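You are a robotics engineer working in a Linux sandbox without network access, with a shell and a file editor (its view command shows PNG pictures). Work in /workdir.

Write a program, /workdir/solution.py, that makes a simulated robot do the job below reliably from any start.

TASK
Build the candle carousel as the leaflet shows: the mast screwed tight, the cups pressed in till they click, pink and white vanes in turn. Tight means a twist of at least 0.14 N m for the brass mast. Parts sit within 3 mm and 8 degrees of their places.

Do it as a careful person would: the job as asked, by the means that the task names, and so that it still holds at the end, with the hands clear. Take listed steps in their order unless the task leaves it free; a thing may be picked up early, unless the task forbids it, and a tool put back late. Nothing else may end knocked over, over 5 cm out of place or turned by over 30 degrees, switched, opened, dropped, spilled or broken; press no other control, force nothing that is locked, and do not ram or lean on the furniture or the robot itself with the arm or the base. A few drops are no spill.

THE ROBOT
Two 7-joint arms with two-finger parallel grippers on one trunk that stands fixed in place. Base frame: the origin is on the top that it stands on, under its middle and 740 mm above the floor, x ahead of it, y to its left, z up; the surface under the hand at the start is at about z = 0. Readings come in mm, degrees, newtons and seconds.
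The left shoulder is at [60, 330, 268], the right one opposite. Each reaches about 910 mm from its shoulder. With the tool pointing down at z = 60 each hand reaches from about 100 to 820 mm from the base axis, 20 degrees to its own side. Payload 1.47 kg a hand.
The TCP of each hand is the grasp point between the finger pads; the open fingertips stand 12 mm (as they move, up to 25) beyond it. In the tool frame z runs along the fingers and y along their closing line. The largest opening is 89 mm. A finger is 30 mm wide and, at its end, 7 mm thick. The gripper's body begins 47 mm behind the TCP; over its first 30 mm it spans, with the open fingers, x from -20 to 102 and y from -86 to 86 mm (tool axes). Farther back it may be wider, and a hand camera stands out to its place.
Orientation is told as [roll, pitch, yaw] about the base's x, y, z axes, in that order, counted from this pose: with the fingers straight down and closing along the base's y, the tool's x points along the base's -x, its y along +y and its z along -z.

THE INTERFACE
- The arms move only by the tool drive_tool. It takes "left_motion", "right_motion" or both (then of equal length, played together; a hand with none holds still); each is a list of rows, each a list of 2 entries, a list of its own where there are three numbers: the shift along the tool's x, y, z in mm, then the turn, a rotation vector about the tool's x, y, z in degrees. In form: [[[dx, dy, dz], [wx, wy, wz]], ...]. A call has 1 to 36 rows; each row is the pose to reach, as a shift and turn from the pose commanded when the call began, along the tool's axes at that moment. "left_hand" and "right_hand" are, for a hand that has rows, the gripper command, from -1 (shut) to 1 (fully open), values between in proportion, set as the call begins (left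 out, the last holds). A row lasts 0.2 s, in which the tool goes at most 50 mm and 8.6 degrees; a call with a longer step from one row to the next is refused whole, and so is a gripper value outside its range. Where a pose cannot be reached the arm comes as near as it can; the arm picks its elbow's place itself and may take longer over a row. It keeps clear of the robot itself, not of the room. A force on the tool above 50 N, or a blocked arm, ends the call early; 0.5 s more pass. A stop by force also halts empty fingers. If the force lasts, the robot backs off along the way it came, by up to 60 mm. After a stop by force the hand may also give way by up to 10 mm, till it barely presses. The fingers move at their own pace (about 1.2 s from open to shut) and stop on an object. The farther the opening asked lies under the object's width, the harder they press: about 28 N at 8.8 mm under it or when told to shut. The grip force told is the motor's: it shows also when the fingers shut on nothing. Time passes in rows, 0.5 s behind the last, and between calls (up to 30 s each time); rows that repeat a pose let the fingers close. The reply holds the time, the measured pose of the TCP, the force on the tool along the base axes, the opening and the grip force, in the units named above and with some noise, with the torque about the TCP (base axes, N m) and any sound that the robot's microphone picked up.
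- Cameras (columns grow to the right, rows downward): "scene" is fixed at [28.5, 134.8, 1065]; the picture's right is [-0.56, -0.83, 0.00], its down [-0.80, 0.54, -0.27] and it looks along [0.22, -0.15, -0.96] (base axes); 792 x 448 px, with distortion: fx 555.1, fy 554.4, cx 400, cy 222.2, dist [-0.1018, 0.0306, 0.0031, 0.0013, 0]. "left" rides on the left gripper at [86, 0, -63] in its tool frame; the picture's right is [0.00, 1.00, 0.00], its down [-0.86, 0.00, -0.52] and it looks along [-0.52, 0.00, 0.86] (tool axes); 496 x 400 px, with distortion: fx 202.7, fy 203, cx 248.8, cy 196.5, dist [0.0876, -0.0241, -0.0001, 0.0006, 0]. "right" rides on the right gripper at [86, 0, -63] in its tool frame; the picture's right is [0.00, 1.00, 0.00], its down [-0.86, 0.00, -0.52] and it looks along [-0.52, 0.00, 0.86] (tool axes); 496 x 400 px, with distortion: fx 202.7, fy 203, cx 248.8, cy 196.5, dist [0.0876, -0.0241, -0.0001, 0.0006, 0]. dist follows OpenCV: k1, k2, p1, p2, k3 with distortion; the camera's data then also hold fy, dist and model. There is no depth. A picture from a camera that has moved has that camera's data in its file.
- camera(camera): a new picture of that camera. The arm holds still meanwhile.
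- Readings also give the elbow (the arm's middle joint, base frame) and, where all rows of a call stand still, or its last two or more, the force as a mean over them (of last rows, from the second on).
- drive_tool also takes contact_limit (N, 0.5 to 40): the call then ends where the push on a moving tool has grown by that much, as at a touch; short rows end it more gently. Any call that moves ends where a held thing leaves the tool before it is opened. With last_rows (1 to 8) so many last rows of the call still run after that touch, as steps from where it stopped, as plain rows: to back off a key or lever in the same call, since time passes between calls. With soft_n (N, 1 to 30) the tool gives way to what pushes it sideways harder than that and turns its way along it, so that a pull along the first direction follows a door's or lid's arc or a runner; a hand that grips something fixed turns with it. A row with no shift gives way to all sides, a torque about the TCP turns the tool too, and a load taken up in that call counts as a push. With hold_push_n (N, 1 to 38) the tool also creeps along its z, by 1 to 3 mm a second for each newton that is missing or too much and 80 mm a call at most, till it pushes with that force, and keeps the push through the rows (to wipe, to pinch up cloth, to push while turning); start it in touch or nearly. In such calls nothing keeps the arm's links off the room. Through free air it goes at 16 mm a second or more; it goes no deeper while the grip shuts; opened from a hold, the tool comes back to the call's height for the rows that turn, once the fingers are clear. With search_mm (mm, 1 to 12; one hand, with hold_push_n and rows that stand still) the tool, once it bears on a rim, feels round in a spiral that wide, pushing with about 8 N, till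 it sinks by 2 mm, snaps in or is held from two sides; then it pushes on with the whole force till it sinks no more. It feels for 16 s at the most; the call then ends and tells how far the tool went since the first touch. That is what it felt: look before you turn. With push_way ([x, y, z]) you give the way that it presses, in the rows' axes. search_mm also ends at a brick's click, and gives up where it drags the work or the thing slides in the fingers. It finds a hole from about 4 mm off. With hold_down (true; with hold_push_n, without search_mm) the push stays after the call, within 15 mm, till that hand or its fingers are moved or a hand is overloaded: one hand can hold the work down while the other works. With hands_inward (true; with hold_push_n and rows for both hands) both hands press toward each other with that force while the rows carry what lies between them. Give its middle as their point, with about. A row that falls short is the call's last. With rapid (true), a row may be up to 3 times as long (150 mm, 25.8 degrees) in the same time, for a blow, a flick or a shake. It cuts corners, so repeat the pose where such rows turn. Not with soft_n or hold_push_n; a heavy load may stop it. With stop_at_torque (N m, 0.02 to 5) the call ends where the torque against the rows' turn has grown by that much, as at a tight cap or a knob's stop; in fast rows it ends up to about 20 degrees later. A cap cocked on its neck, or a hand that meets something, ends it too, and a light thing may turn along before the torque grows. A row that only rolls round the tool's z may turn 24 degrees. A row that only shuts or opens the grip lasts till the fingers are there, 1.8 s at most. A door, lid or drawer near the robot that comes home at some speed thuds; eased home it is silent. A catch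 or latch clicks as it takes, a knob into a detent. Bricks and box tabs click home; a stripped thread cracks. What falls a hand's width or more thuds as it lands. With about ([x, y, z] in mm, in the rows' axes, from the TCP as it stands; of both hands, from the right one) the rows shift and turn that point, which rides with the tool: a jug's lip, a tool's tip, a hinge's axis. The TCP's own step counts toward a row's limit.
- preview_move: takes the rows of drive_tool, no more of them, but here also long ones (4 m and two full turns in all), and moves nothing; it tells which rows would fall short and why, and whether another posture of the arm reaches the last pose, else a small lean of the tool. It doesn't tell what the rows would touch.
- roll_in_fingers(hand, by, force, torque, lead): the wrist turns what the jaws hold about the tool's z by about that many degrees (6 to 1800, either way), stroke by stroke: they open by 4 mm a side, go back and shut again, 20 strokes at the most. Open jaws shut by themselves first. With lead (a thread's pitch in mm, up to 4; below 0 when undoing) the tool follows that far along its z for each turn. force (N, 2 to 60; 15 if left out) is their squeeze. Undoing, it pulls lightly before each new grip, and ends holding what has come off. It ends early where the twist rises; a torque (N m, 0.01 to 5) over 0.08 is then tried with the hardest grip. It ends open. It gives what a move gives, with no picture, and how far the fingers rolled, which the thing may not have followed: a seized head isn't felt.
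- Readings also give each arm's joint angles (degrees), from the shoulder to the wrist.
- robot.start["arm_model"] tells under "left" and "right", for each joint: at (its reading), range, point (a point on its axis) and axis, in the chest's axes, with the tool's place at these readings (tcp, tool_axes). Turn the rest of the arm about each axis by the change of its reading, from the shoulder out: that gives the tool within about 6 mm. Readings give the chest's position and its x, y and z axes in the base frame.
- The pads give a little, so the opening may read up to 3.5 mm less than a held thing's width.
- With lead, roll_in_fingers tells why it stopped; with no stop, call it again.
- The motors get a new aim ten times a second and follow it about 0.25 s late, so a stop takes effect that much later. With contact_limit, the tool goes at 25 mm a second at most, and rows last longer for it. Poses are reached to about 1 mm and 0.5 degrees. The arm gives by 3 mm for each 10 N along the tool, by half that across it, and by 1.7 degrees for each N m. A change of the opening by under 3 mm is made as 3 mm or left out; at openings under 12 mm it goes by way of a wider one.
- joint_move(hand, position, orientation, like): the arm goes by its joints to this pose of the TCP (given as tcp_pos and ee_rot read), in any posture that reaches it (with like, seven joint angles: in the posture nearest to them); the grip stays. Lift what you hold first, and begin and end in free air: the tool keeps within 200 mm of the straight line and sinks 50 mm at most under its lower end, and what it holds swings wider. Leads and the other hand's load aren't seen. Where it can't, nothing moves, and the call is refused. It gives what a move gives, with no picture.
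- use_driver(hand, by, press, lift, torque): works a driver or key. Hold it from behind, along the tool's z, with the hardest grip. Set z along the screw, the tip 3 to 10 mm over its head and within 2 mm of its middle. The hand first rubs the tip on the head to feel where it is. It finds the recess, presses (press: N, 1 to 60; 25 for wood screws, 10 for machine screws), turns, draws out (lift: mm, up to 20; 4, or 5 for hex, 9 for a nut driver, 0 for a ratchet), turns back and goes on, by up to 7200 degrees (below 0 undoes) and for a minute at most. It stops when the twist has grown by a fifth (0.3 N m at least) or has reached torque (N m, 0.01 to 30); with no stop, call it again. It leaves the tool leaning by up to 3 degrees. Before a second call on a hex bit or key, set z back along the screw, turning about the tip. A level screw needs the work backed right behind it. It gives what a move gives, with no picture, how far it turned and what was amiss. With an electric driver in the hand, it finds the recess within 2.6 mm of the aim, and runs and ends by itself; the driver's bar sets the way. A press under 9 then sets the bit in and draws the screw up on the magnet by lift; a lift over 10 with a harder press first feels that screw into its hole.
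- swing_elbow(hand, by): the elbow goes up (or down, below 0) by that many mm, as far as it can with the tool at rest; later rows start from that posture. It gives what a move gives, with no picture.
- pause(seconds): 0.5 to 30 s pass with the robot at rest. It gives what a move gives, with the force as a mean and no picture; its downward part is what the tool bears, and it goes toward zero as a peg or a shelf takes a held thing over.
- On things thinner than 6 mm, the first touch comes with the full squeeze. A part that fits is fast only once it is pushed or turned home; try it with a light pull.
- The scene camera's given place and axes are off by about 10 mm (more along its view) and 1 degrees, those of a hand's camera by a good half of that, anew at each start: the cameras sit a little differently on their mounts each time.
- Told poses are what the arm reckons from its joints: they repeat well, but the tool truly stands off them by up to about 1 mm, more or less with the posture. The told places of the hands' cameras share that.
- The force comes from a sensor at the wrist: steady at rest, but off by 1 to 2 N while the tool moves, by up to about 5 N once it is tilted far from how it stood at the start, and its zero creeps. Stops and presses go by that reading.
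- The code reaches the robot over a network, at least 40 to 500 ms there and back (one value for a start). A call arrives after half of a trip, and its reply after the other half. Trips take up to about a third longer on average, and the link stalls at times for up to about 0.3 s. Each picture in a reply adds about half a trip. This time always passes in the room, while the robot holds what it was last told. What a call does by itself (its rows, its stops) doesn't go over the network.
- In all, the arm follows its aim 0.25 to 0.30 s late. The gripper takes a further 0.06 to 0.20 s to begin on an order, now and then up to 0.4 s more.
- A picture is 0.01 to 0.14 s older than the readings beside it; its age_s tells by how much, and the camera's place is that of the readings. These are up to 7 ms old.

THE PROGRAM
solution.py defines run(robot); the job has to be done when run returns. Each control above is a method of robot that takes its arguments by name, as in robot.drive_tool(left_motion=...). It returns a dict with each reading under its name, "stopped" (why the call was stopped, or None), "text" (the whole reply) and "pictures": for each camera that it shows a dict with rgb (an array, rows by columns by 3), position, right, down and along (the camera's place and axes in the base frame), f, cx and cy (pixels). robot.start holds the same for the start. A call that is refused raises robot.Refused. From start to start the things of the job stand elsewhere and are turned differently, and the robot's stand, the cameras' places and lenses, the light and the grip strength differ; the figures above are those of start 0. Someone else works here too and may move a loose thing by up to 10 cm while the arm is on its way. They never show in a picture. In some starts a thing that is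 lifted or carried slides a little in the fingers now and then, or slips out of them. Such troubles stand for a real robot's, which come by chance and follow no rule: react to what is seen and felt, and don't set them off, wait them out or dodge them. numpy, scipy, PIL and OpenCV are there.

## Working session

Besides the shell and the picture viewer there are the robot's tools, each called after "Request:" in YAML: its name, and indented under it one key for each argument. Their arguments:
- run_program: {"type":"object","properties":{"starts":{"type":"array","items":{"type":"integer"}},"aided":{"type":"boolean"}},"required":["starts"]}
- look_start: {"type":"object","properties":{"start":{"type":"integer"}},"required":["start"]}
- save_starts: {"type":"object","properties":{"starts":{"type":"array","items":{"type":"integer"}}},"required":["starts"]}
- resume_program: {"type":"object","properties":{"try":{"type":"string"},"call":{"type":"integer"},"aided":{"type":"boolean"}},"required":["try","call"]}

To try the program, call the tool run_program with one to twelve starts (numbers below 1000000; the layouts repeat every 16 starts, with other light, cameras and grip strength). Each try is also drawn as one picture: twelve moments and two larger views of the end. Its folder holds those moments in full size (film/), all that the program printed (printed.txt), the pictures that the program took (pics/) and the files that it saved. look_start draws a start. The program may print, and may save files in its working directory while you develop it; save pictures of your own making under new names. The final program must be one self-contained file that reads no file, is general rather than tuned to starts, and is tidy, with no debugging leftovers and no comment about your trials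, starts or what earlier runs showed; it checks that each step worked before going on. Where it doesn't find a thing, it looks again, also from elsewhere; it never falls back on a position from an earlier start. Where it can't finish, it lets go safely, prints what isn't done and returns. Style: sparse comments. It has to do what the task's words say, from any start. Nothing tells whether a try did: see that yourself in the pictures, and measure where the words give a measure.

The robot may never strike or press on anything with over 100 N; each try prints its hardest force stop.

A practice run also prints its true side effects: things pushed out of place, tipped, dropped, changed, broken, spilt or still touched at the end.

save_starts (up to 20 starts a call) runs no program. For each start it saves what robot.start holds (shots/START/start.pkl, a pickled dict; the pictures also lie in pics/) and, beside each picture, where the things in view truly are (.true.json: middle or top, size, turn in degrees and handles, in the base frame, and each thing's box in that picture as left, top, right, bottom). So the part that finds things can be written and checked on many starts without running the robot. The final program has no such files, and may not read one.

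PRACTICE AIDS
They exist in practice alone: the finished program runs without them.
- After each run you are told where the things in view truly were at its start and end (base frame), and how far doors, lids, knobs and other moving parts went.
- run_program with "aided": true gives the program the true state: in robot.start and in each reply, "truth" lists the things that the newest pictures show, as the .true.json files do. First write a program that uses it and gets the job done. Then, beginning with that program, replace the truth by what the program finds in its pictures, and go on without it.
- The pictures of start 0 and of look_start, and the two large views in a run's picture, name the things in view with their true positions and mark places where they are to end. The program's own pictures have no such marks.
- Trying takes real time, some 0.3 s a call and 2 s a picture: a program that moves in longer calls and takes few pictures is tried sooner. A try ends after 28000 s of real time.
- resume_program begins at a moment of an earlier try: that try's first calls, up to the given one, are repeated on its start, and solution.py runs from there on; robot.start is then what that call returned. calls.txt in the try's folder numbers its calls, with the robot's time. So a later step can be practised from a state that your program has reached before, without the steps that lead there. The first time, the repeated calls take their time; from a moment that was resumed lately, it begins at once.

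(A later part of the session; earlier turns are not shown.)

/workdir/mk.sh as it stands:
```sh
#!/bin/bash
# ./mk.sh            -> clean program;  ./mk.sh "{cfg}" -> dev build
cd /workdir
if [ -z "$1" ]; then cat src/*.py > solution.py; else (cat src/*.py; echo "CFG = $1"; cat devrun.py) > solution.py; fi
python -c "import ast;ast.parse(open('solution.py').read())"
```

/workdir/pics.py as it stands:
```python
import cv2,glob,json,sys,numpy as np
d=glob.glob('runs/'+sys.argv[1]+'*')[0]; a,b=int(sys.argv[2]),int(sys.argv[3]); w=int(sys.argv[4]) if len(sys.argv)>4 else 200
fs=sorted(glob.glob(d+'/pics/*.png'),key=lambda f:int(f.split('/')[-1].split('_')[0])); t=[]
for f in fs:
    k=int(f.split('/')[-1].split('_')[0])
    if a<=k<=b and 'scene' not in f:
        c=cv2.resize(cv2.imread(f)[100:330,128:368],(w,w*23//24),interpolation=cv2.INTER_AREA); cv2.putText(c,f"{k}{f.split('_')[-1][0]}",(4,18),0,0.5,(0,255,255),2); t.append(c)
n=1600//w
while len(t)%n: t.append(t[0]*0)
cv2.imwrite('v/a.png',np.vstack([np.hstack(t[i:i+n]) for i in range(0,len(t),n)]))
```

```bash
cd /workdir && ls runs/076_start313/pics/*.png | sed 's/.*\///' | sort -n | tr '\n' ' '; python pics.py 076_start313 150 530 160; cat src/60_plan.py | sed -n 1,60p; sed -n 150,345p src/60_plan.py
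```

```text
000_left.png 000_right.png 000_scene.png 010_left.png 012_left.png 017_left.png 024_left.png 027_left.png 033_left.png 039_right.png 044_right.png 046_right.png 050_right.png 053_right.png 059_right.png 066_left.png 068_left.png 077_left.png 087_left.png 089_left.png 098_left.png 119_left.png 121_left.png 125_left.png 138_left.png 140_left.png 147_left.png 149_left.png 157_left.png 166_left.png 184_left.png 186_left.png 188_left.png 192_left.png 197_left.png 199_left.png 205_right.png 207_right.png 212_right.png 218_right.png 223_right.png 227_right.png 234_right.png 236_right.png 241_right.png 249_left.png 251_left.png 255_left.png 263_left.png 267_left.png 269_left.png 275_right.png 277_right.png 279_right.png 283_right.png 285_right.png 290_right.png 297_right.png 299_right.png 309_right.png 317_right.png 330_left.png 332_left.png 336_left.png 342_left.png 344_left.png 349_left.png 355_right.png 359_right.png 361_right.png 364_right.png 366_right.png 371_right.png 379_left.png 381_left.png 385_left.png 394_left.png 406_left.png 408_left.png 410_left.png 413_left.png 419_left.png 421_left.png 427_right.png 429_right.png 433_right.png 439_right.png 444_right.png 448_right.png 451_right.png 453_right.png 457_right.png 465_right.png 472_right.png 474_right.png 483_right.png 488_right.png 490_right.png 493_right.png 505_left.png 507_left.png 511_left.png 518_left.png 522_left.png 524_left.png 530_right.png 532_right.png 534_right.png 538_right.png 540_right.png 545_right.png 551_left.png 553_left.png 558_left.png 566_left.png 

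# ---------------------------------------------------------------- grasps

class Grasp:
    """A tool pose in a thing's frame; with a final one the thing can be put in its place."""

    def __init__(self, point, closing, approach, width, cost, final=False, aside=0.0, family=None):
        R = frame(approach, closing)
        self.T = pose(point - R @ [aside, 0, finger_tip(width)], R)
        self.span, self.width, self.cost, self.final, self.family = width, width, cost, final, family or self
        self.opening = max(width + 11, 14)

    def rough(self, width):
        """Marks that the thing may shift as the fingers shut, down to that width."""
        self.width = width
        return self

    def narrowed(self):
        """The same grasp with the fingers less wide open, for tight places."""
        twin = copy.copy(self)
        twin.opening, twin.cost = max(self.span + 6, 13), self.cost + 5
        return twin


# Width, height at which the fingertips cross the axis, lean from the axis, how far off their middle they cross it, and
# how far they reach on from there if they do.
ROUND_GRIPS = {
    "mast": [(SHAFT, 98, 0, 0), (24, 6, 48, -2), (24, 10, 40, 6), (24, 15, 90, 0, 5.5), (SHAFT, 49, 90, 0, 4.5)],
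    "deck": [(57.4, 5.5, 41, 10), (57.4, 5.5, 50, 11), (57.4, 9, 180, 0)],
    "cup": [(19.4, 14.3, 0, 0), (19.4, 17, 25, 8), (19.4, 18.5, 48, 9), (19.4, 20, 25, -4), (19.4, 21, 36, -9),
            (9.4, 8, 180, 0), (9.4, 7.7, 118, -15, 3.4), (9.4, 8, 130, -14, 1)],
    "candle": [(13, 43, 0, 0), (13, 43, 25, 0), (13, 35, 48, -7.5), (13, 28, 132, 7.5)],
    "hub": [(16, 46, 0, 0), (16, 48, 25, 7), (16, 20, 180, 0), (16, 18, 155, -7)],
}


def round_grasps(kind):
    found = []
    for rank, (width, height, lean, aside, *beyond) in enumerate(ROUND_GRIPS[kind]):
        final = lean < 90 and (kind != "cup" or aside >= 0)  # a cup is pressed in by its dish
        for side in (1, -1):
            family = None
            for yaw in range(0, 360, 15 if lean <= 90 else 30):
                R = rot(EZ, yaw) @ rot(EY, lean)
                point, cost = height * EZ - sum(beyond) * R[:, 2], 4 * bool(rank) + (lean > 0 and side > 0)
                found.append(Grasp(point, side * R[:, 1], -R[:, 2], width, cost, final, -side * aside, family))
                family = found[-1].family
    return found


def lattice(*spans):
    return np.array(list(itertools.product(*(np.arange(a + 0.5, b) if b > a else [a] for a, b in spans))))


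def face_grasps(normal, width, face, reaches, cost):
    """Grasps on two faces of a vane that leave the top of its block to the other hand."""
    keep_out = np.concatenate([SHAPES[VANES[0]].points, box((-16, 16), (-18, 18), (14, 70)).surface(5)])
    found = []
    for way, reach in itertools.product(range(0, 360, 18), reaches):
    return sorted(vane_grasps() if kind in VANES else round_grasps(kind), key=lambda g: g.cost)


# How far a part goes in past the rim, how much of that may be left when it first meets its seat, its play, the push that
# slides it over a chamfer, the push that seats it, and how far the fingers open to leave it.
Fitting = collections.namedtuple("Fitting", "entry left play coax push release")
FITTINGS = {
    "mast": Fitting(11, 7.4, 1.0, 6, 0, 8),
    "deck": Fitting(130, 20, 2.0, 5, 3, 10),
    "cup": Fitting(9.1, 5.4, 0.9, 10, 26, 9),
    "candle": Fitting(13.5, 6.7, 1.3, 6, 6, 9),
    "hub": Fitting(24, 10, 2.0, 5, 3, 12),
    **dict.fromkeys(VANES, Fitting(13.5, 6.5, 1.8, 4, 2, 4.5)),
}


class Plan:
    """Ways to get one thing from where it lies into one of these poses."""

    def __init__(self, arms, thing, goals):
        self.arms, self.thing, self.goals = arms, thing, goals
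        self.grasps = grasps(thing.kind)
        self.best_put = functools.lru_cache(maxsize=None)(lambda arm, g: self.put(arm, g.T, g.width))
        self.suits = functools.lru_cache(maxsize=None)(self.hands_fit)

    def drags(self):
        """Shifts along the ground after which no mounted part hangs over the thing."""
        def lifts(d):
            return all(clearance(mounted, pts + d + h * EZ, 5).min() > -0.5 for h in range(14, 75, 6))
        mounted = [t for t in self.arms[0].room.things if t.host]
        pts = apply(self.thing.T, self.thing.shape.points)
        return [] if lifts(0) else list(filter(lifts, self.slides(self.thing.centre)))

    def picks(self, arm, among, extra=()):
        """Ways to take the thing; the goal of each is the drag that comes before the lift."""
        def leaves(d):
            lift = [shifted(T, d + h * EZ) for h in (0, 20, 45, 70)]
            return arm.least_slack(others, lift + [shifted(T, d / 2)], grasp.width) > -1
        solids, others, choices = [*arm.scenery(), *extra], [*arm.scenery([self.thing]), *extra], []
        for grasp in among:
            T = self.thing.T @ grasp.T
            tilt = angle_between(T[:3, 2], -EZ)
            drags = sorted(self.drags, key=lambda d: np.dot(unit(d), T[:3, 2]))[:4] or [0 * EZ]
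            for drag in itertools.islice(filter(leaves, drags), int(tilt < 66)):
                for way in (grasp, grasp.narrowed()):
                    slack = arm.least_slack(solids, [backed(T, d) for d in (0, 14, 32, 60)], way.opening)
                    if slack > -1:
                        cost = way.cost + (tilt / 30) ** 2 + max(5 - slack, 0) * 0.6 + 6 * (slack < 0)
                        choices.append(Choice(cost, T, way, drag))
                    if slack > 0:
                        break
        exits = (lambda T: backed(T, 60), lambda T: shifted(backed(T, 60), 80 * EZ))
        return list(itertools.islice(arm.reachable(choices, others, *exits), 40))

    def hemmed_in(self, *extra):
        """Whether the thing offers no grasp, with these solids added to the room."""
        return not any(self.picks(arm, self.grasps, extra) for arm in self.arms)

    def frees(self, shift):
        """Whether the thing would offer a grasp after that shift."""
        before, self.thing.T = self.thing.T, shifted(self.thing.T, shift)
        hemmed = Plan(self.arms, self.thing, []).hemmed_in()
        self.thing.T = before
        return not hemmed

    def put(self, arm, grip, width, need=-0.5):
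        """The best way to put the thing in its place when it is held so."""
        fitting, choices = FITTINGS[self.thing.kind], []
        solids = arm.scenery([self.thing])
        waiting = [t for t in arm.room.loose(*VANES) if t is not self.thing and self.thing.kind in VANES]
        for goal in self.goals:
            T = goal @ grip
            way = [T, backed(T, 20), backed(T, 50)] + [shifted(T, h * EZ) for h in np.arange(20, fitting.entry + 45, 25)]
            slack = arm.least_slack(solids, way, width + fitting.release)
            if slack > need:
                shade = sum(4 * ramp(norm((apply(goal, 45 * EX) - t.centre)[:2]), 130, 50) for t in waiting)
                choices.append(Choice(max(6 - slack, 0) * 0.4 + shade, T, goal=goal))
        exits = (lambda T: backed(T, 60), lambda T: shifted(T, (fitting.entry + 60) * EZ))
        return next(arm.reachable(choices, solids, *exits), None)

    def hands_fit(self, giver, first, second):
        """Whether the other hand can come in for the second grasp, and the giver leave the first."""
        taker = giver.partner
        for out, back in ((0, 0), (0, 25), (25, 0), (0, 60), (60, 0), (0, 110), (110, 0)):
            solids = giver.hand_solids(backed(first.T, out), first.opening if out else first.width)
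            pts, need = taker.cloud(round(second.width if out else second.opening))
            if (clearance(solids, apply(backed(second.T, back), pts), 12) < 1.6 * need + 1).any():
                return False
        return True

    def onward(self, arm, grasp, twice=True):
        """The cost of going on from this grasp, and the other hand's grasp if the thing has to be passed."""
        if not self.goals:
            return 0, None
        put = grasp.final and self.best_put(arm, grasp.family)
        if put:
            return put.cost, None
        for final in (True, False) if twice and self.thing.kind in VANES else (True,):
            usable = arm.partner if final else arm
            if any(self.best_put(usable, g.family) for g in self.grasps if g.final):
                for second in self.grasps:
                    useful = second.final == final and (not final or self.best_put(usable, second.family))
                    if useful and self.suits(arm, grasp, second):
                        cost = self.onward(arm.partner, second, False)[0]
                        if cost < math.inf:
                            return cost + 6 + second.cost, second
        return math.inf, None

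    def best_pick(self, shun=()):
        best = Choice(math.inf, None)
        for among in ([g for g in self.grasps if g.cost < 4], [g for g in self.grasps if g.cost >= 4]):
            picks = [c for arm in self.arms for c in self.picks(arm, among)] if best.cost > 9 else []
            for pick in sorted(picks, key=lambda c: c.cost):
                cost = pick.cost + 5 * shun.count((pick.arm, pick.grasp.family))
                exits = (backed(pick.tool, 60), shifted(pick.tool, pick.goal + 70 * EZ))
                promising = cost + 6 * (not pick.grasp.final) < best.cost - 1
                if promising and all(pick.arm.can_leave(T, pick.posture) for T in exits):
                    cost += min(self.onward(pick.arm, pick.grasp)[0], 30)
                    best = min(best, pick._replace(cost=cost), key=lambda c: c.cost)
        return best if best.arm else None

    def best_pinch(self, shun=()):
        picks = [c for arm in self.arms for c in self.picks(arm, pinches(self.thing))]
        picks.sort(key=lambda c: c.cost + 5 * shun.count((c.arm, c.grasp.family)))
        return next((c for c in picks if c.arm.can_leave(backed(c.tool, 60), c.posture)), None)

    def slides(self, spot):
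        """Shifts that take the thing along the table, the one that leaves most room around that spot first."""
        room, others = self.arms[0].room, self.arms[0].obstacles([self.thing], [arm.column for arm in self.arms])
        pts = apply(self.thing.T, self.thing.shape.points) + 2 * EZ
        profile = ((14, -5), (28, -5), (40, 15), (60, 70), (100, 110), (35, 190), (75, 190))
        funnel = spot + np.concatenate([ring(r, z) for r, z in profile])
        least = min(room.clearance(others, pts, 5).min(), 1) - 1.5
        shifts = [size * heading(a) for size in (30, 55) for a in range(0, 360, 20)]
        shifts = [d for d in shifts if all(room.clearance(others, pts + s * d, 5).min() > least for s in np.arange(1, 9) / 8)]
        return sorted(shifts, key=lambda d: ramp(room.clearance(others, funnel + d, 5), 4, 0).sum())

    def best_slide(self, tried=()):
        """Where the shut fingertips touch down, behind the thing or else on it; the goal is their stroke and its lift."""
        thing, hand = self.thing, self.arms[0]
        body = apply(thing.T, thing.shape.pieces[0].vertices if thing.kind in VANES else thing.shape.points)
        spot = np.append(body.mean(0)[:2], body[:, 2].max())
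        edges = [(0, x) for x in (0, -10, 10)] + [(s * pitch, s * 15) for pitch in (20, 40, 58) for s in (1, -1)]
        poses = [pose(spot, tool_down(yaw, pitch)) @ pose([-x, 0, -finger_tip(0)])
                 for pitch, x in edges for yaw in range(0, 360, 24)]
        shifts = [d for d in self.slides(spot) if all(angle_between(d, stroke) > 25 for stroke in tried)][:12]
        ways = itertools.product((True, False), [(d, self.frees(d)) for d in shifts])
        for behind, (shift, _) in sorted(ways, key=lambda way: not way[1][1]):
            leads = [-back * unit(shift) + (level - spot[2]) * EZ for level in (0, TRAY_TOP, BASE_TOP) if level < spot[2] - 5
                     for back in (19, 26, 34, 44, 56, 78)] if behind else [0 * EZ]
            strokes = []
            for T in poses:
                free = (d for d in leads
                        if hand.least_slack([thing], [backed(shifted(T, d + 3 * EZ), k) for k in (0, 15)], 0) > behind)
                strokes += [(shifted(T, d), shift - d * [0.6, 0.6, 0] + 2 * behind * EZ) for d in itertools.islice(free, 1)]
            choice = self.best_stroke(strokes)
            if choice:
                return choice
        return None

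    def best_stroke(self, strokes):
        choices = []
        for arm in self.arms:
            others, found = arm.scenery([self.thing]), []
            for T, stroke in strokes:
                way = [shifted(T, s * stroke + 2.5 * EZ) for s in np.linspace(0, 1, 6)]
                slack = arm.least_slack(others, way + [backed(way[k], d) for k in (0, -1) for d in (25, 60)], 0)
                if slack > 0 and arm.slack(others + [self.thing], shifted(T, -4 * EZ), 0) < -2:
                    cost = (angle_between(T[:3, 2], -EZ) / 25) ** 2 + norm(stroke) / 15 - 2 * min(slack, 1.4)
                    found.append(Choice(cost, T, goal=stroke))
            choices += itertools.islice(arm.reachable(found, others, lambda T: backed(T, 80)), 6)
        choices.sort(key=lambda c: c.cost)
        return next((c for c in choices if c.arm.can_leave(backed(c.tool, 60), c.posture)), None)

    def meeting(self, giver, second):
        """Where both hands can meet in the air: the giver's choice, and the taker's at a distance."""
        taker, ways = giver.partner, (giver.grip[:3, 2], second.T[:3, 2])
        between = frame(ways[0] - ways[1], ways[0] + ways[1] + 0.01 * giver.grip[:3, 0])
        places = np.array([[430, 0, 400], [370, 70, 440], [370, -70, 440]])
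        turns = [frame(heading(yaw - 90 * giver.side), -EZ) @ rot(EZ, roll) @ between.T
                 for yaw in (0, -30, 30) for roll in (0, -35, 35, -70, 70)]
        if self.thing.kind == "mast":  # held aslant by its top, it would swing round in the fingers
            places, turns = places - [60, 0, 180], [rot(EX, 14 * giver.side) @ rot(EZ, yaw) for yaw in range(0, 360, 20)]
        poses, found = [pose(place, R) for place in places for R in turns], []
        for arm, grip in ((giver, giver.grip), (taker, second.T)):
            solids = arm.obstacles([self.thing], [])
            choices = [Choice(0, T @ grip, goal=k) for k, T in enumerate(poses)]
            found.append({c.goal: c for c in reversed(list(arm.reachable(choices, solids, lambda T: backed(T, 110))))})
        for k in sorted(found[0].keys() & found[1].keys(), key=lambda k: found[0][k].cost + found[1][k].cost):
            give, take = found[0][k], found[1][k]
            around = giver.obstacles([self.thing], taker.solids(take.tool, second.opening, take.posture))
            roomy = taker.slack(taker.obstacles([self.thing], []), take.tool, OPEN) > 10
            if roomy and giver.slack(around, give.tool, giver.gap, give.posture) > 0:
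                return give, take
        raise Trouble("the hands find no place to meet")
```

View /workdir/v/a.png

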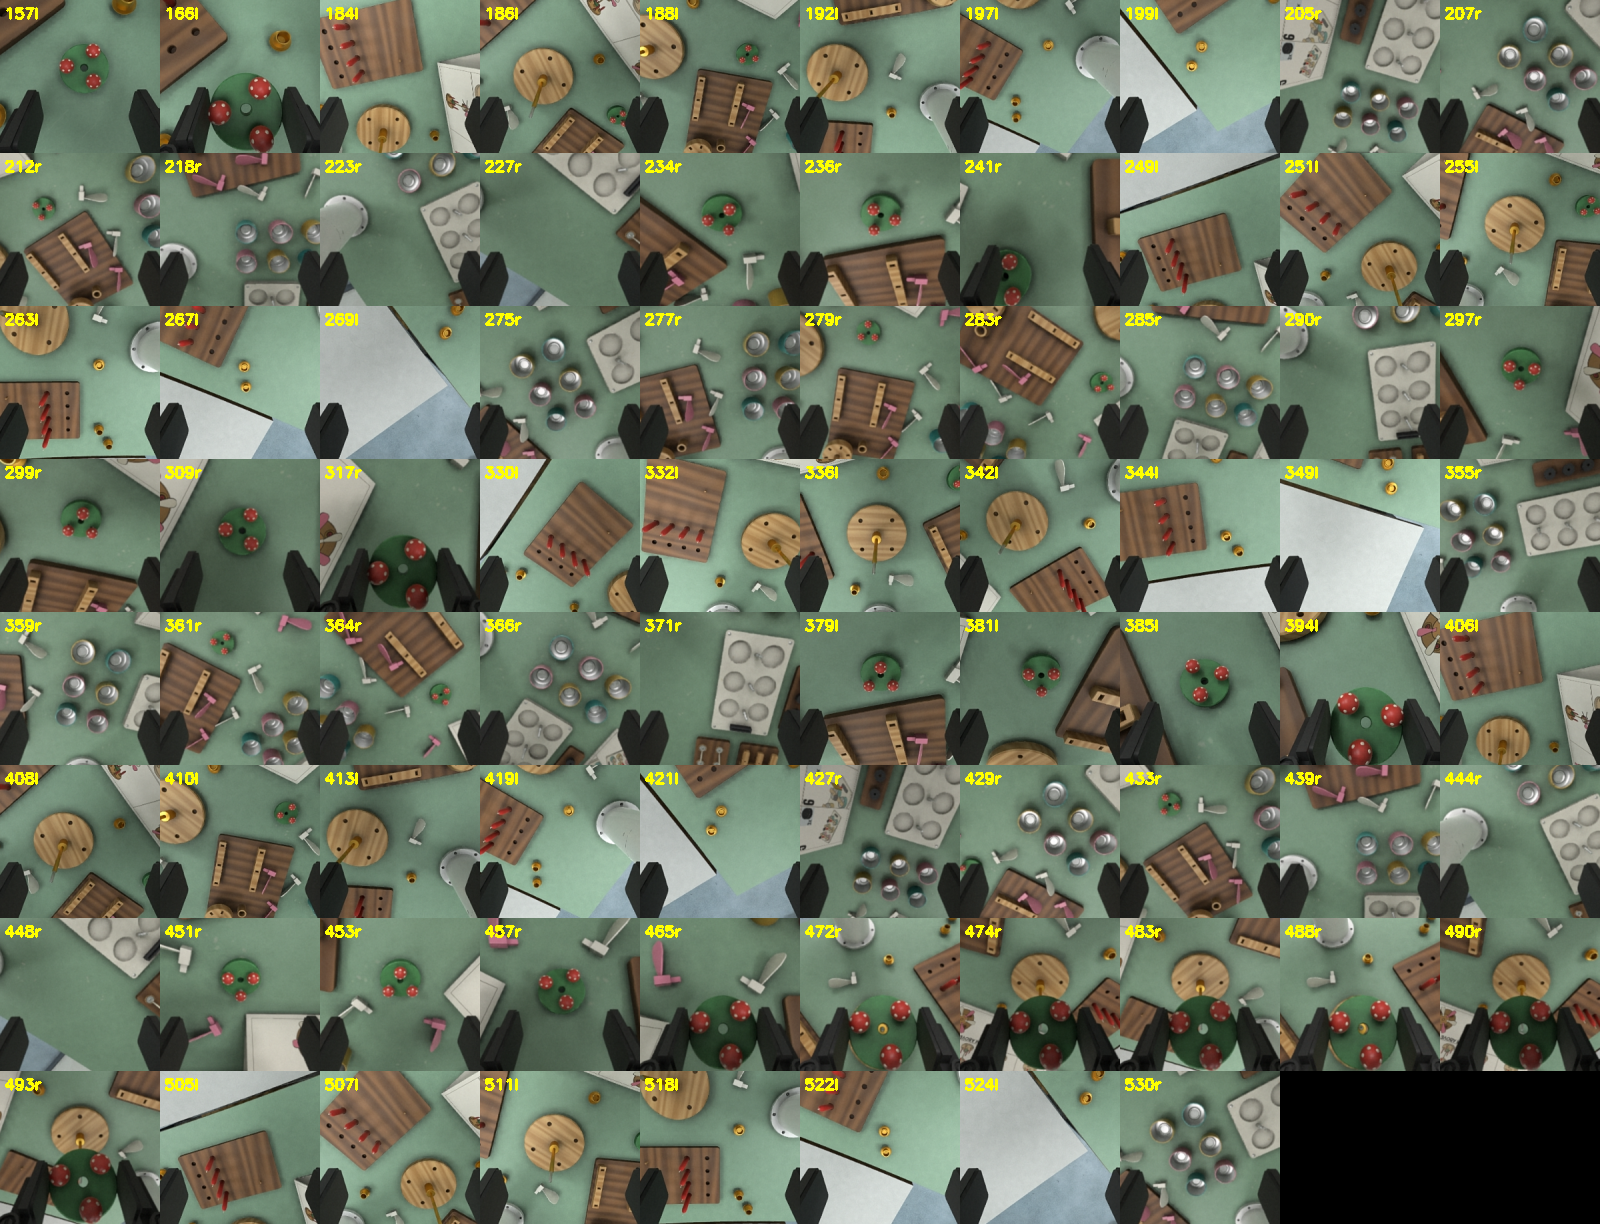

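```bash
cd /workdir && sed -n 330,555p src/70_build.py; cat mock.py
```

```text
        giver.held = None
        giver.set_gap(giver.grasp.opening)
        giver.withdraw(40, 8)
        giver.withdraw(70, 25)
        view = taker.look()
        self.study_grip(taker, view, -view.camera[:3, 1])
        giver.park()
        return taker

    # ---- putting

    def put(self, arm, choice):
        thing, fitting = arm.held, FITTINGS[arm.held.kind]
        host, seat = min(self.seats(thing.kind), key=lambda pair: apart(pair[0].T @ pair[1], choice.goal)[0])
        seat = seat @ pose(R=rot(EZ, bearing(choice.goal[:3, 0]) - bearing((host.T @ seat)[:3, 0])))
        arm.partner.park()
        arm.travel(shifted(choice.tool, (fitting.entry + 45) * EZ), choice)
        self.link.clicked = False
        self.insert(arm, host, seat)
        self.drive_home(arm)
        arm.held = None
        thing.T, thing.host, thing.seat = host.T @ seat, host, seat
        arm.set_gap(arm.grasp.width + fitting.release)
        if arm.grasp.width == SHAFT:
            arm.steer(shifted(thing.T @ arm.grasp.T, 4 * EZ), np.zeros(3))
            self.run_down(arm)
        arm.withdraw(20, 5)
        arm.withdraw(30, 15)
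        if thing.kind != "cup":
            self.check(arm, thing)

    def insert(self, arm, host, seat):
        """Tries the likeliest spot for the hole; each miss rules that spot out."""
        thing, fitting = arm.held, FITTINGS[arm.held.kind]
        tip, spread = thing.shape.low[2] * EZ, OFFSETS ** 2 @ [1, 2.5 if thing.kind in VANES else 1, 0]
        prior = np.exp(-spread / 1.6) + 0.05 * np.exp(-spread / 10)
        odds, views, way, unloaded = prior, [], -EZ, arm.push
        for attempt in range(-1, 6):
            if attempt >= 0 and arm.grasp.width == SHAFT:
                views.append(self.sound(arm, (host.T @ seat)[2, 3]))
            else:
                views.append(arm.look())
                self.study_grip(arm, views[-1], way)
            self.locate(arm, host, views)
            goal = levelled(host.T @ seat)
            spot = OFFSETS.reshape(-1, 3)[ndimage.gaussian_filter(odds, 2.5 * fitting.play).argmax()]
            if attempt < 0:
                arm.move(goal @ pose((fitting.entry + 20) * EZ) @ arm.grip, 12, contact_limit=5)
                continue
            touched = arm.steer(goal @ pose(spot + (fitting.entry + 4) * EZ) @ arm.grip, -EZ, 4)
            if not touched and self.sink(arm, goal[2, 3], thing.kind in VANES or attempt > 0):
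                return
            miss = apply(inv(goal) @ thing.T, tip) - OFFSETS
            odds = odds * (1 - 0.92 * np.exp(-((miss[..., :2] / fitting.play) ** 4).sum(2)))
            early, way = thing.T[2, 3] - goal[2, 3] - fitting.entry, -EZ
            if early > 2.5 or thing.kind in VANES and -fitting.left < early < -2.5:
                thing.T, odds, way = shifted(thing.T, -early * EZ), prior, np.cross(EZ, arm.tool[:3, 1])
                arm.grip = inv(thing.T) @ arm.tool
            low = arm.tool
            arm.shift((goal[2, 3] + fitting.entry + 18 - thing.T[2, 3]) * EZ, 4)
            if arm.push < unloaded - 2:  # it was in after all, and lifts the base
                arm.move(low, 2, contact_limit=5)
                return
            views.clear()
        self.recover(let_go=True)
        raise Trouble(f"the {thing.kind} does not go in")

    def sound(self, arm, level):
        """Touches the mast down beside its stud to feel how low it hangs, then sees how it leans; gives that view."""
        thing, solids = arm.held, arm.obstacles()
        drop = (level - thing.T[2, 3]) * EZ
        asides = [28 * heading(a) for a in range(0, 360, 45)]
        aside = max(asides, key=lambda d: arm.slack(solids, shifted(arm.tool, d + drop), arm.gap))
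        arm.shift(aside, 12, contact_limit=5)
        if not (arm.shift(drop + 14 * EZ, 5, contact_limit=3) or arm.shift(-34 * EZ, 1.5, contact_limit=3)):
            self.recover(let_go=True)
            raise Trouble("the mast does not touch the base")
        arm.grip = inv(shifted(thing.T, (level - thing.T[2, 3]) * EZ)) @ arm.tool
        arm.shift(30 * EZ, 5)
        arm.shift(-aside, 12, contact_limit=5)
        view, seen = arm.look(), thing.in_hand()
        fit([seen], [view], (1, 0.3, FIXED, FIXED, 3, FIXED), arm.tool[:3, :3])
        if seen.quality > 0.35:
            thing.T, arm.grip = seen.T, inv(seen.T) @ arm.tool
        return view

    def sink(self, arm, level, feel):
        """Lowers the load till it touches, and may feel round on the rim; tells whether it went in."""
        thing, fitting = arm.held, FITTINGS[arm.held.kind]
        for _ in range(8):
            left = thing.T[2, 3] - level
            if 35 < left < fitting.entry - 20:
                arm.shift((20 - left) * EZ, 5, contact_limit=6)
            elif arm.shift(-min(left + 7, 36) * EZ, 1.5, contact_limit=3):
                left = thing.T[2, 3] - level
                if left < fitting.left:
                    return True
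                on_rim = feel and -(2.5 if thing.kind in VANES else 5) < left - fitting.entry < 2.5
                arm.press(fitting.coax, 4, **{"search_mm": 3} if on_rim else {})
                if thing.T[2, 3] - level > left - 2.5:
                    break
            elif left < 29:
                break
        return False

    def drive_home(self, arm):
        kind = arm.held.kind
        push = FITTINGS[kind].push
        if push:
            arm.press(push)
            if kind == "cup" and not self.link.clicked:
                arm.press(push + 9, 8)
            arm.ease()
            if kind == "cup" and not self.link.clicked:
                raise Trouble("the cup does not click")

    def locate(self, arm, host, views):
        """Finds the thing that has the seat in these views; else looks for it from higher up and breaks off."""
        before = host.T
        if self.track(host, views) and np.dot(apart(before, host.T), [1, 0.4]) < 10:
            return
        arm.get_clear()
        self.follow(arm.inspect(self.only("base").centre, 3, 380), 170)
        raise Trouble("the carousel is not where it was")

    def check(self, arm, thing):
        """Looks whether a part is in its seat, in doubt from more sides; gives the views."""
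        arm.ready(max(arm.gap, 30))
        for count, distance, within, need in ((2, 190, 0, 0.5), (4, 240, 170, -0.3)):
            views = arm.inspect(thing.centre, count, distance)
            self.follow(views, within)
            if self.presence(thing, views) > need:
                return views
        for part in [thing] + self.room.carried_by(thing):
            part.host = None
        self.room.stale = True
        raise Trouble(f"the {thing.kind} is not seen in its place")

    def review(self):
        """A last look at all the parts that only rest in their seats."""
        base = self.only("base")
        arm = self.nearest_arm(base.centre)
        views = arm.inspect(base.centre + 100 * EZ, 3, 260)
        self.follow(views, 170)
        for thing in self.room.of_kind("hub", "candle", *VANES):
            if self.presence(thing, views) < -0.3:
                self.check(arm, thing)
        self.reviewed = True

    def lay_down(self, arm):
        """Sets the load on a free spot of the mat; a round part is stood up if it can be."""
        thing, room = arm.held, self.room
        arm.partner.park()
        solids, cells = arm.obstacles(), GRID[::8, ::8][room.mat[::8, ::8]]
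        free = np.minimum(clearance(solids, cells, 64), room.SPREADS[(room.tops[tuple(cell_of(cells).T)][:, 1:] == 0).sum(1)])
        posts = clearance(room.trunk + room.of_kind("base") + [a.column for a in self.arms], cells, 150)
        spots = cells[np.argsort(np.linalg.norm(cells - [330, 0, 0], axis=1) - 8 * free - 4 * posts)[:6]]
        turns = [tool_down(0, pitch) @ arm.grip[:3, :3].T for pitch in (0, -25, 25, -45)] + [np.eye(3)] * (thing.kind in ROUND)
        choices = []
        for spot, R, yaw in itertools.product(spots, turns, range(0, 360, 45)):
            T = pose(spot, rot(EZ, yaw) @ R) @ pose(-thing.shape.centre)
            T = shifted(T, -apply(T, thing.shape.points)[:, 2].min() * EZ)
            if arm.slack(solids, T @ arm.grip, arm.grasp.opening) > 0:
                fall = 0 if thing.kind in ROUND and T[2, 2] > 0.999 else apply(T, thing.shape.centre)[2]
                choices.append(Choice(fall / 3 + norm(spot - spots[0]) / 100, T @ arm.grip))
        for choice in itertools.islice(arm.reachable(choices, solids, lambda T: shifted(T, 100 * EZ)), 0, 12, 3):
            with contextlib.suppress(Trouble):
                arm.travel(shifted(choice.tool, 50 * EZ), choice)
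                break
        else:
            raise Trouble(f"there is no room to lay the {thing.kind} down")
        self.set_down(arm)

    def set_down(self, arm):
        """Lowers the load onto what lies under it, and lets go."""
        if arm.held:
            arm.shift(-(apply(arm.held.T, arm.held.shape.points)[:, 2].min() + 4) * EZ, 3, contact_limit=3)
        arm.held, self.room.stale = None, True
        arm.set_gap(arm.grasp.opening + 6)
        arm.withdraw(60, 10)

    # ---- the mast

    def run_down(self, arm):
        """Spins the mast down its thread with the fingertips."""
        for _ in range(7):
            reply = arm.act("roll_in_fingers", hand=arm.hand, by=1800, force=16, torque=0.05, lead=1.0)
            arm.aim, rolled = arm.tool, abs(reply["fingers rolled"])
            self.rolled += rolled
            if reply["stopped"] and (self.rolled > THREAD or rolled < 20):
                break

    def reach_mast(self, grips, opening):
        """Brings a hand round the mounted mast in one of these grips."""
        mast, choices = self.only("mast"), []
        for arm in self.arms:
            solids, found = arm.scenery(), []
            for grip in grips:
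                T, turned_on = mast.T @ grip, mast.T @ pose(R=rot(EZ, -30)) @ grip
                slack = arm.least_slack(solids, [T, turned_on, backed(T, 30), backed(T, 60), backed(turned_on, 60)], opening)
                if slack > 0:
                    found.append(Choice(max(6 - slack, 0), T, goal=inv(pose(mast.T[:3, 3])) @ T))
            choices += itertools.islice(arm.reachable(found, solids, lambda T: backed(T, 90)), 1)
        if not choices:
            raise Trouble("no hand gets at the mast")
        choice = min(choices, key=lambda c: c.cost)
        arm = choice.arm
        arm.partner.park()
        arm.ready(opening)
        arm.travel(backed(choice.tool, 75), choice)
        self.locate(arm, mast.host, [arm.look()])
        goal = pose(mast.T[:3, 3]) @ choice.goal
        arm.steer(backed(goal, 50), goal[:3, 2])
        if arm.move(goal, 5, contact_limit=5):
            raise Trouble("the fingers met the mast")
        return arm, goal

    def twist(self):
        """Takes the mast by its wide foot and turns it; tells whether the twist is there."""
        centre = np.array([-2.0, 0, 13])
        turns = [tool_down(yaw, -38) for yaw in range(0, 360, 15)]
        arm, goal = self.reach_mast([pose(25 * EZ - R @ centre, R) for R in turns], 40)
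        for _ in range(6):
            arm.move(goal, 5, contact_limit=5)
            arm.drive([STILL] * 3, 0)
            if abs(arm.gap - 24) > 3:
exec(open('off.py').read())
CFG={}
exec(open('devrun.py').read())
class Fake:
    camera=np.eye(4)
    def behind(self,*a): return self
class Mock:
    class Refused(Exception): pass
    def __init__(s,start,now):
        s.start=start; s.now={**start,**now}; s.ch={h:Chain(start,h) for h in HANDS}; s.width=24; s.t=0; s.swings=0
    def put(s,h,T,q):
        n=dict(s.now); n[h+'_tcp_pos']=T[:3,3].tolist(); n[h+'_ee_rot']=Rotation.from_matrix(T[:3,:3]@DOWN).as_euler('xyz',degrees=True).tolist(); n[h+'_joint angles']=list(q); n['stopped']=None; n['text']='snap stopped'; s.now=n
    def drive_tool(s,**k):
        h='left' if 'left_motion' in k else 'right'; A=tcp_of(s.now,h); q=np.array(s.now[h+'_joint angles'])
        rows=k[h+'_motion']; assert len(rows)<=36
        if 'stop_at_torque' in k: s.put(h,A,q); s.now['stopped']='torque grew'; return s.now
        if 'contact_limit' in k and k['contact_limit']==3 and rows[-1][0][2]>0 and 0: pass
        P=[A@nudge(np.concatenate(r)) for r in rows]
        for a,b in zip([A]+P,P): d,w=apart(a,b); assert d<=50 and w<=8.6,(d,w)
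        Q=s.ch[h].follow(q,[T for a,b in zip([A]+P,P) for T in line(a,b,14,5)])
        if Q is None: print('MOCK cannot follow',h,q.round(),P[-1][:3,3]); s.put(h,A,q); return s.now
        s.put(h,P[-1],Q[-1]); s.t+=len(rows)*.2+1
        if h+'_hand' in k: s.now[h+'_finger_gap']=s.width if k[h+'_hand']==-1 else (k[h+'_hand']+1)*44.4
        return s.now
    def joint_move(s,hand,position,orientation,like):
        s.swings+=1; s.put(hand,pose(position,Rotation.from_euler('xyz',orientation,degrees=True).as_matrix()@DOWN),like); return s.now
    def roll_in_fingers(s,**k): return {**s.now,'fingers rolled':1400,'stopped':'rose'}
    def swing_elbow(s,**k): print('MOCK elbow'); return s.now
def mocked(run,key='end'):
    L=pickle.load(open(run+'/log.pkl','rb')); SS=pickle.load(open(run+'/states.pkl','rb'))
    if key=='first': key=min(k for k in SS if k!='end' and SS[k]['things'])
    S=SS[key]; m=Mock(L['start'],S['now']); b=Builder(m); b.link.now=m.now; restore(b,S)
    for a in b.arms: a.aim=a.tool
    return m,b
exec(open('why.py').read())
if __name__=="__main__" and len(sys.argv)>1 and sys.argv[0].endswith("mock.py"):
    runs=[glob.glob('runs/'+r+'*')[0] for r in sys.argv[1].split(',')]
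    MB=[mocked(r,'first') for r in runs]
    Arm.look=lambda s:Fake(); Builder.track=lambda *a:True; Builder.study_grip=lambda *a:None; Builder.follow=lambda *a:None; Builder.sighting=lambda *a:1; Builder.presence=lambda *a:1; Builder.refit=lambda s,t,v:t
    misfit=lambda *a:0; fit=lambda *a,**k:None
    Builder.sink=lambda s,arm,level,feel:(arm.shift((level-arm.held.T[2,3])*EZ,10),True)[1]
    oc=Builder.close
    def close(s,arm,thing,g): s.link.robot.width=g.width; oc(s,arm,thing,g); s.link.robot.width=24
    Builder.close=close
    out=[]
    ot=Builder.take
    def take(s,t,p,v): out.append('%s:%s%g/t%.0f/c%.0f'%(t.kind[:3],p.arm.hand[0].upper(),p.grasp.width,angle_between(p.tool[:3,2],-EZ),p.cost)); ot(s,t,p,v)
    Builder.take=take
    op=Builder.pass_over
    def po(s,g,p,sec): out[-1]+='>%g'%sec.width; return op(s,g,p,sec)
    Builder.pass_over=po
    opu=Builder.put
    def pu(s,a,c):
        if a.held.kind in VANES: out[-1]+='(%s)'%('hub' if a.grip[0,0]<0 else 'out')
        opu(s,a,c)
    Builder.put=pu
    for r,(m,b) in zip(runs,MB):
        out.clear(); t0=time.time()
        try:
            while b.steps_left(): b.steps_left()[0][1]()
        except Trouble as e:
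            out.append('TROUBLE %s [%s]'%(e,'>'.join(f.name for f in traceback.extract_tb(e.__traceback__)[1:])))
        print(r[5:],'%.0fs sw%d'%(time.time()-t0,m.swings),' '.join(out),flush=True)
```

```bash
cd /workdir && grep -n "until" devrun.py; cat src/40_room.py; cat why.py; ./mk.sh '{"until":260}'
```

```text
88:                if CFG.get('until') and self.steps_left()[0][0].endswith(CFG['until']): raise KeyboardInterrupt


# ---------------------------------------------------------------- the room

def cell_of(pts):
    return np.clip(np.round((pts[:, :2] - GRID[0, 0, :2]) / CELL).astype(int), 0, np.array(GRID.shape[:2]) - 1)


def clearance(solids, pts, reach):
    out = np.full(len(pts), reach, float)
    low, high = pts.min(0) - reach, pts.max(0) + reach
    for solid in solids:
        centre, radius = solid.centre, solid.shape.radius
        if (centre > low - radius).all() and (centre < high + radius).all():
            near = np.flatnonzero(((pts - centre) ** 2).sum(1) < (radius + reach) ** 2)
            if len(near):
                out[near] = np.minimum(out[near], solid.distance(pts[near], reach))
    return out


class Room:
    """The things that are known, and a height map of all else on the table."""

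    SPREADS = np.array([0, 4, 8, 12, 20, 32, 48, 64, 88], np.float32)

    def __init__(self):
        self.things, self.stale = [], True
        self.trunk = [Solid(Shape([turned([(38, 0), (38, 900)], sides=12), turned([(62, 0), (62, 20)], sides=12)]), pose())]
        self.tops = np.zeros(GRID.shape[:2] + self.SPREADS.shape, np.float32)
        self.mat = np.zeros(GRID.shape[:2], bool)

    def of_kind(self, *kinds):
        return [t for t in self.things if t.kind in kinds]

    def loose(self, *kinds):
        return [t for t in self.of_kind(*kinds) if t.host is None]

    def carried_by(self, host):
        return [u for t in self.things if t.host is host for u in [t] + self.carried_by(t)]

    def move(self, thing, T):
        change = T @ inv(thing.T)
        for t in [thing] + self.carried_by(thing):
            t.T = change @ t.T

    def clearance(self, solids, pts, reach):
        above = np.minimum(pts[:, 2:] - self.tops[tuple(cell_of(pts).T)], self.SPREADS).max(1)
        return np.minimum(above, clearance(solids, pts, reach))

    def map_clutter(self, views, posts):
        """Space is free where some view looks through it onto the mat, the base or a tray."""
        def votes(masks, pts):
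            pixels = [v.project(pts) for v in views]
            return sum(v.shows(uv) * sample(mask, uv).astype(int) for v, mask, uv in zip(views, masks, pixels))

        free = [cv2.morphologyEx((v.score("mat") > 110).astype(np.uint8), cv2.MORPH_OPEN, np.ones((3, 3))) for v in views]
        mat = cv2.morphologyEx((votes(free, GRID) > 1).astype(np.uint8), cv2.MORPH_OPEN, disc(16))
        self.mat = mat > 0
        if mat.any():
            cv2.fillConvexPoly(mat, cv2.convexHull(cv2.findNonZero(mat)), 1)
        for view, mask in zip(views, free):
            for thing in self.of_kind(*FLAT):
                mask |= cv2.dilate(view.draw(thing.shape.pieces, thing.T), np.ones((7, 7)))
        solid = (votes(free, GRID) == 0) & (np.maximum.accumulate(cv2.erode(mat, disc(8)), 0) > 0) & (GRID[..., 0] > 20)
        for post in posts:
            solid &= np.linalg.norm((GRID - post)[..., :2], axis=2) > 85
        known = np.zeros(solid.shape, np.uint8)
        for thing in self.of_kind(*ROUND, *VANES):
            cv2.fillConvexPoly(known, cv2.convexHull(cell_of(apply(thing.T, thing.shape.points))[:, ::-1].astype(np.int32)), 1)
        solid = cv2.morphologyEx(solid.astype(np.uint8) & (1 - cv2.dilate(known, disc(9))), cv2.MORPH_OPEN, disc(5)) > 0
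        # What no view can rule out is taken to rise steeply away from the robot.
        depth = np.cumsum(solid, 0)
        limit = np.minimum(45 + 1.6 * CELL * (depth - np.maximum.accumulate(depth * ~solid, 0)), 260)
        heights = np.zeros(solid.shape, np.float32)
        for z in np.concatenate([np.arange(0, 60, 6), np.arange(60, 260, 14)]):
            cells = np.argwhere(solid & (limit > z))
            if len(cells):
                i, j = np.resize(cells, (len(cells) // 1000 + 1, 1000, 2)).transpose(2, 0, 1)
                hidden = votes(free, GRID[i, j] + z * EZ) == 0
                heights[i[hidden], j[hidden]] = z + (6 if z < 60 else 14)
        if self.mat.any():  # a wall may stand at the mat's far edge
            heights[GRID[..., 0] > GRID[self.mat][:, 0].max() - 50] = 1000
        self.tops = np.stack([cv2.dilate(heights, disc(r)) for r in self.SPREADS], -1)
def why(self, goal, posture=None):
    q = self.chain.postures([goal])[0][0] if posture is None else posture
    start, solids = self.tool, self.obstacles()
    sl=lambda T,q:self.slack(solids,T,self.gap,q,self.held is not None)
    print('WHY', self.hand, start[:3,3], np.round(self.posture), '%.0f'%sl(start,self.posture), '->', goal[:3,3], np.round(q), '%.0f'%sl(goal,q))
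    for h in (340,400,470):
        up=self.way_out(solids,start,self.posture,h,3); down=self.way_out(solids,goal,q,h,3)
        print(' h',h,'up',up and np.round(up[1]),'down',down and np.round(down[1]))
_ot=Arm.travel
def _travel(s,g,p=None):
    try: return _ot(s,g,p)
    except Trouble:
        why(s,g,p); raise
if os.environ.get('WHY'): Arm.travel=_travel
```

Request:
run_program:
  starts: [313]
  aided: true

```text
start 313: the program ran to its end; ended at 4 s after 2 calls; force stops 0; side effects: none; picture: runs/077_start313/film.png
truly, at the start (base frame, mm): carousel base middle [359.0, 253.0, 17.0], turned -84.0 degrees; toadstool deck middle [176.0, 459.0, 16.0], turned 48.0 degrees; red chime candle middle [351.0, 566.0, 39.0], turned -92.0 degrees; red chime candle middle [350.0, 526.0, 39.0], turned -92.0 degrees; red chime candle middle [349.0, 486.0, 39.0], turned -92.0 degrees; red chime candle middle [348.0, 446.0, 39.0], turned -92.0 degrees; rotor hub middle [127.0, 37.0, 46.0], turned 60.0 degrees; pink vane middle [583.0, -83.0, 8.0], turned -63.0 degrees; white vane middle [282.0, -115.0, 12.0], turned 156.0 degrees; pink vane middle [178.0, -90.0, 24.0], turned 160.0 degrees; white vane middle [191.0, 228.0, 12.0], turned -111.0 degrees; pink vane middle [277.0, -42.0, 24.0], turned 179.0 degrees; white vane middle [433.0, -110.0, 12.0], turned -111.0 degrees; brass mast middle [456.0, 453.0, 92.0], turned -92.0 degrees; brass candle cup middle [203.0, 368.0, 13.0], turned -64.0 degrees; brass candle cup middle [174.0, 619.0, 13.0], turned -93.0 degrees
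truly, at the end (base frame, mm): carousel base middle [359.0, 253.0, 17.0], turned -84.0 degrees; toadstool deck middle [176.0, 459.0, 16.0], turned 48.0 degrees; red chime candle middle [351.0, 566.0, 39.0], turned -92.0 degrees; red chime candle middle [350.0, 526.0, 39.0], turned -92.0 degrees; red chime candle middle [349.0, 486.0, 39.0], turned -92.0 degrees; red chime candle middle [348.0, 446.0, 39.0], turned -92.0 degrees; rotor hub middle [127.0, 37.0, 46.0], turned 60.0 degrees; pink vane middle [583.0, -83.0, 8.0], turned -63.0 degrees; white vane middle [282.0, -115.0, 12.0], turned 156.0 degrees; pink vane middle [178.0, -90.0, 24.0], turned 160.0 degrees; white vane middle [191.0, 228.0, 12.0], turned -111.0 degrees; pink vane middle [277.0, -42.0, 24.0], turned 179.0 degrees; white vane middle [433.0, -110.0, 12.0], turned -111.0 degrees; brass mast middle [456.0, 453.0, 92.0], turned -92.0 degrees; brass candle cup middle [203.0, 368.0, 13.0], turned -64.0 degrees; brass candle cup middle [174.0, 619.0, 13.0], turned -93.0 degrees
xp' in CFG else b.build()
                                                                                                        ~~~~~~~^^
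  File "solution.py", line 2404, in build
    self.step()
    ~~~~~~~~~^^
  File "solution.py", line 2509, in inner
    if CFG.get('until') and self.steps_left()[0][0].endswith(CFG['until']): raise KeyboardInterrupt
                            ~~~~~~~~~~~~~~~~~~~~~~~~~~~~~~~~^^^^^^^^^^^^^^
TypeError: endswith first arg must be str or a tuple of str, not int

calls 2 pics 0 cpu 1 left 20
```

```bash
cd /workdir && sed -n 60,135p devrun.py; python - <<'E'
s=open('devrun.py').read()
old="                if CFG.get('until') and"
s=s.replace(old,"                if CFG.get('calls') and len(LOGGED())>CFG['calls']: raise KeyboardInterrupt\n"+old) if False else s
E
```

```text
    b.room.tops = np.stack([cv2.dilate(S['heights'], disc(r)) for r in Room.SPREADS], -1); b.room.mat = S['mat']
    for a, k in zip(b.arms, S['arms']):
        a.eye.fix, a.eye.cast, a.mount, a.parked = k[:4]; a.body = hand_body(a.mount); a.cloud.cache_clear()
        if k[4]: a.held = T[k[4]]; a.grasp = grasp_from(a.held.kind, k[5]); a.grip = k[6]
    b.surveys, b.room.stale, b.tight = S['surveys'], S['stale'], S['tight']; b.rolled = S.get('rolled', 0); b.chores = S.get('chores', 0)

def describe(x):
    if isinstance(x, Thing): return '%s@%s t%.0f y%.0f q%.2f' % (x.kind, x.centre, angle_between(x.T[:3, 2], EZ), bearing(x.T[:3, 0]), x.quality)
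    if isinstance(x, Arm): return x.hand
    if isinstance(x, Grasp): return 'grasp(w%g z%s y%s)' % (x.width, np.round(x.T[:3, 2], 1), np.round(x.T[:3, 1], 1))
    if isinstance(x, Choice): return 'choice(%.1f %s %s tilt%.0f q%s)' % (x.cost, describe(x.arm), describe(x.grasp), angle_between(x.tool[:3, 2], -EZ), np.round(x.posture).astype(int))
    if isinstance(x, (str, bool, np.bool_)): return str(x)
    return ''

def watch(spy):
    states = {}
    def near_truth(t):
        c = [u for u in spy.truth or [] if t.kind.split()[-1] in u['name'].split()[-1] and norm(np.array(u['centre']) - t.centre) < 25]
        if not c: return ''
        u = min(c, key=lambda u: norm(np.array(u['centre']) - t.centre))
        return 'TRUE %s t%d y%d' % (np.array(u['centre']) - t.centre, u['tilt'], u['yaw'])
    def wrap_method(cls, name):
        fn = getattr(cls, name)
        def inner(self, *a, **k):
            if name in ('step', 'put', 'pass_over') and cls is Builder:
                states[spy.n] = state_of(self)
            if name == 'step':
                spy.note('==== step at call', spy.n, self.steps_left()[0][0], 'cpu %.0f' % time.process_time())
                if CFG.get('until') and self.steps_left()[0][0].endswith(CFG['until']): raise KeyboardInterrupt
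                CFG['steps'] = CFG.get('steps', 999) - 1
                if CFG['steps'] < 0 or spy.n > CFG.get('cap', 1900): raise KeyboardInterrupt
            quiet = name in ('track', 'study_grip', 'best_pick', 'seated', 'step')
            if not quiet: spy.note('>>', name, *[describe(x) for x in a])
            g0 = a[0].grip if name == 'study_grip' else None
            try:
                r = fn(self, *a, **k)
            except Trouble as e:
                if not getattr(e, 'told', 0): spy.note('!! TROUBLE in', name, e); e.told = 1
                raise
            if name == 'track': spy.note('   ' + name, describe(a[0]), r, near_truth(a[0]))
            if name == 'study_grip':
                D = inv(a[0].grasp.T) @ a[0].grip
                spy.note('   grip', D[:3, 3], rotvec(D[:3, :3]), 'chg %.1f/%.1f' % apart(g0, a[0].grip), 'q%.2f' % support(a[0].held, [a[1]]), near_truth(a[0].held))
            if name == 'best_pick': spy.note('   best_pick', describe(self.thing), describe(r) if r else None)
            if name == 'survey':
                spy.note('   found', ' '.join('%s:%.2f' % (t.kind[:4], t.quality) for t in self.room.things)); states[spy.n] = state_of(self)
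                if CFG.get('survey_only'): raise KeyboardInterrupt
            return r
        setattr(cls, name, inner)
    for name in ('step', 'survey', 'track', 'study_grip', 'take', 'pass_over', 'put', 'reach_mast', 'twist', 'tighten', 'recover', 'lay_down', 'slide', 'run_down', 'review', 'make_room', 'sound'):
        if hasattr(Builder, name): wrap_method(Builder, name)
    wrap_method(Plan, 'best_pick')
    trv, rdy = Arm.travel, Arm.ready
    def travel(self, goal, choice=None, again=True):
        sol = self.obstacles(); lad = self.held is not None
        s0, s1 = self.slack(sol, self.tool, self.gap, self.posture, lad), self.slack(sol, goal, self.gap, None, lad)
        if min(s0, s1) < 3:
            T = self.tool if s0 < s1 else goal
            who = min(sol, key=lambda o: self.slack([o], T, self.gap, self.posture if s0 < s1 else None, lad))
            spy.note('@@ TIGHT travel start %.1f end %.1f' % (s0, s1), getattr(who, 'kind', 'other'), 'laden' * lad, 'from', traceback.extract_stack()[-2].name)
        return trv(self, goal, choice, again)
    def ready(self, gap):
        T, n = self.tool, spy.n; rdy(self, gap)
        if apart(T, self.tool)[0] > 5: spy.note('@@ READY rose', self.tool[:3, 3] - T[:3, 3], 'from', traceback.extract_stack()[-2].name)
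    Arm.travel, Arm.ready = travel, ready
    ins, snk = Builder.insert, Builder.sink
    def insert(self, arm, host, seat):
        self._g = lambda: levelled(host.T @ seat); return ins(self, arm, host, seat)
    def sink(self, arm, level, feel):
        tip = arm.held.shape.low[2] * EZ; a = apply(inv(self._g()) @ arm.aim @ inv(arm.grip), tip)
        r = snk(self, arm, level, feel); off = inv(self._g()) @ arm.held.T
        spy.note('   sink', arm.held.kind, 'aim', a[:2], 'at', apply(off, tip) - tip, 'IN' if r else 'miss', 'cam', np.round((inv(self._g()) @ arm.tool)[:2, 0])); return r
    Builder.insert, Builder.sink = insert, sink
    global in_place
    plain = in_place
    def in_place(kind, off):
```

```bash
cd /workdir && ./mk.sh '{"until":"a cup","cap":230}'
```

```text
(no output)
```

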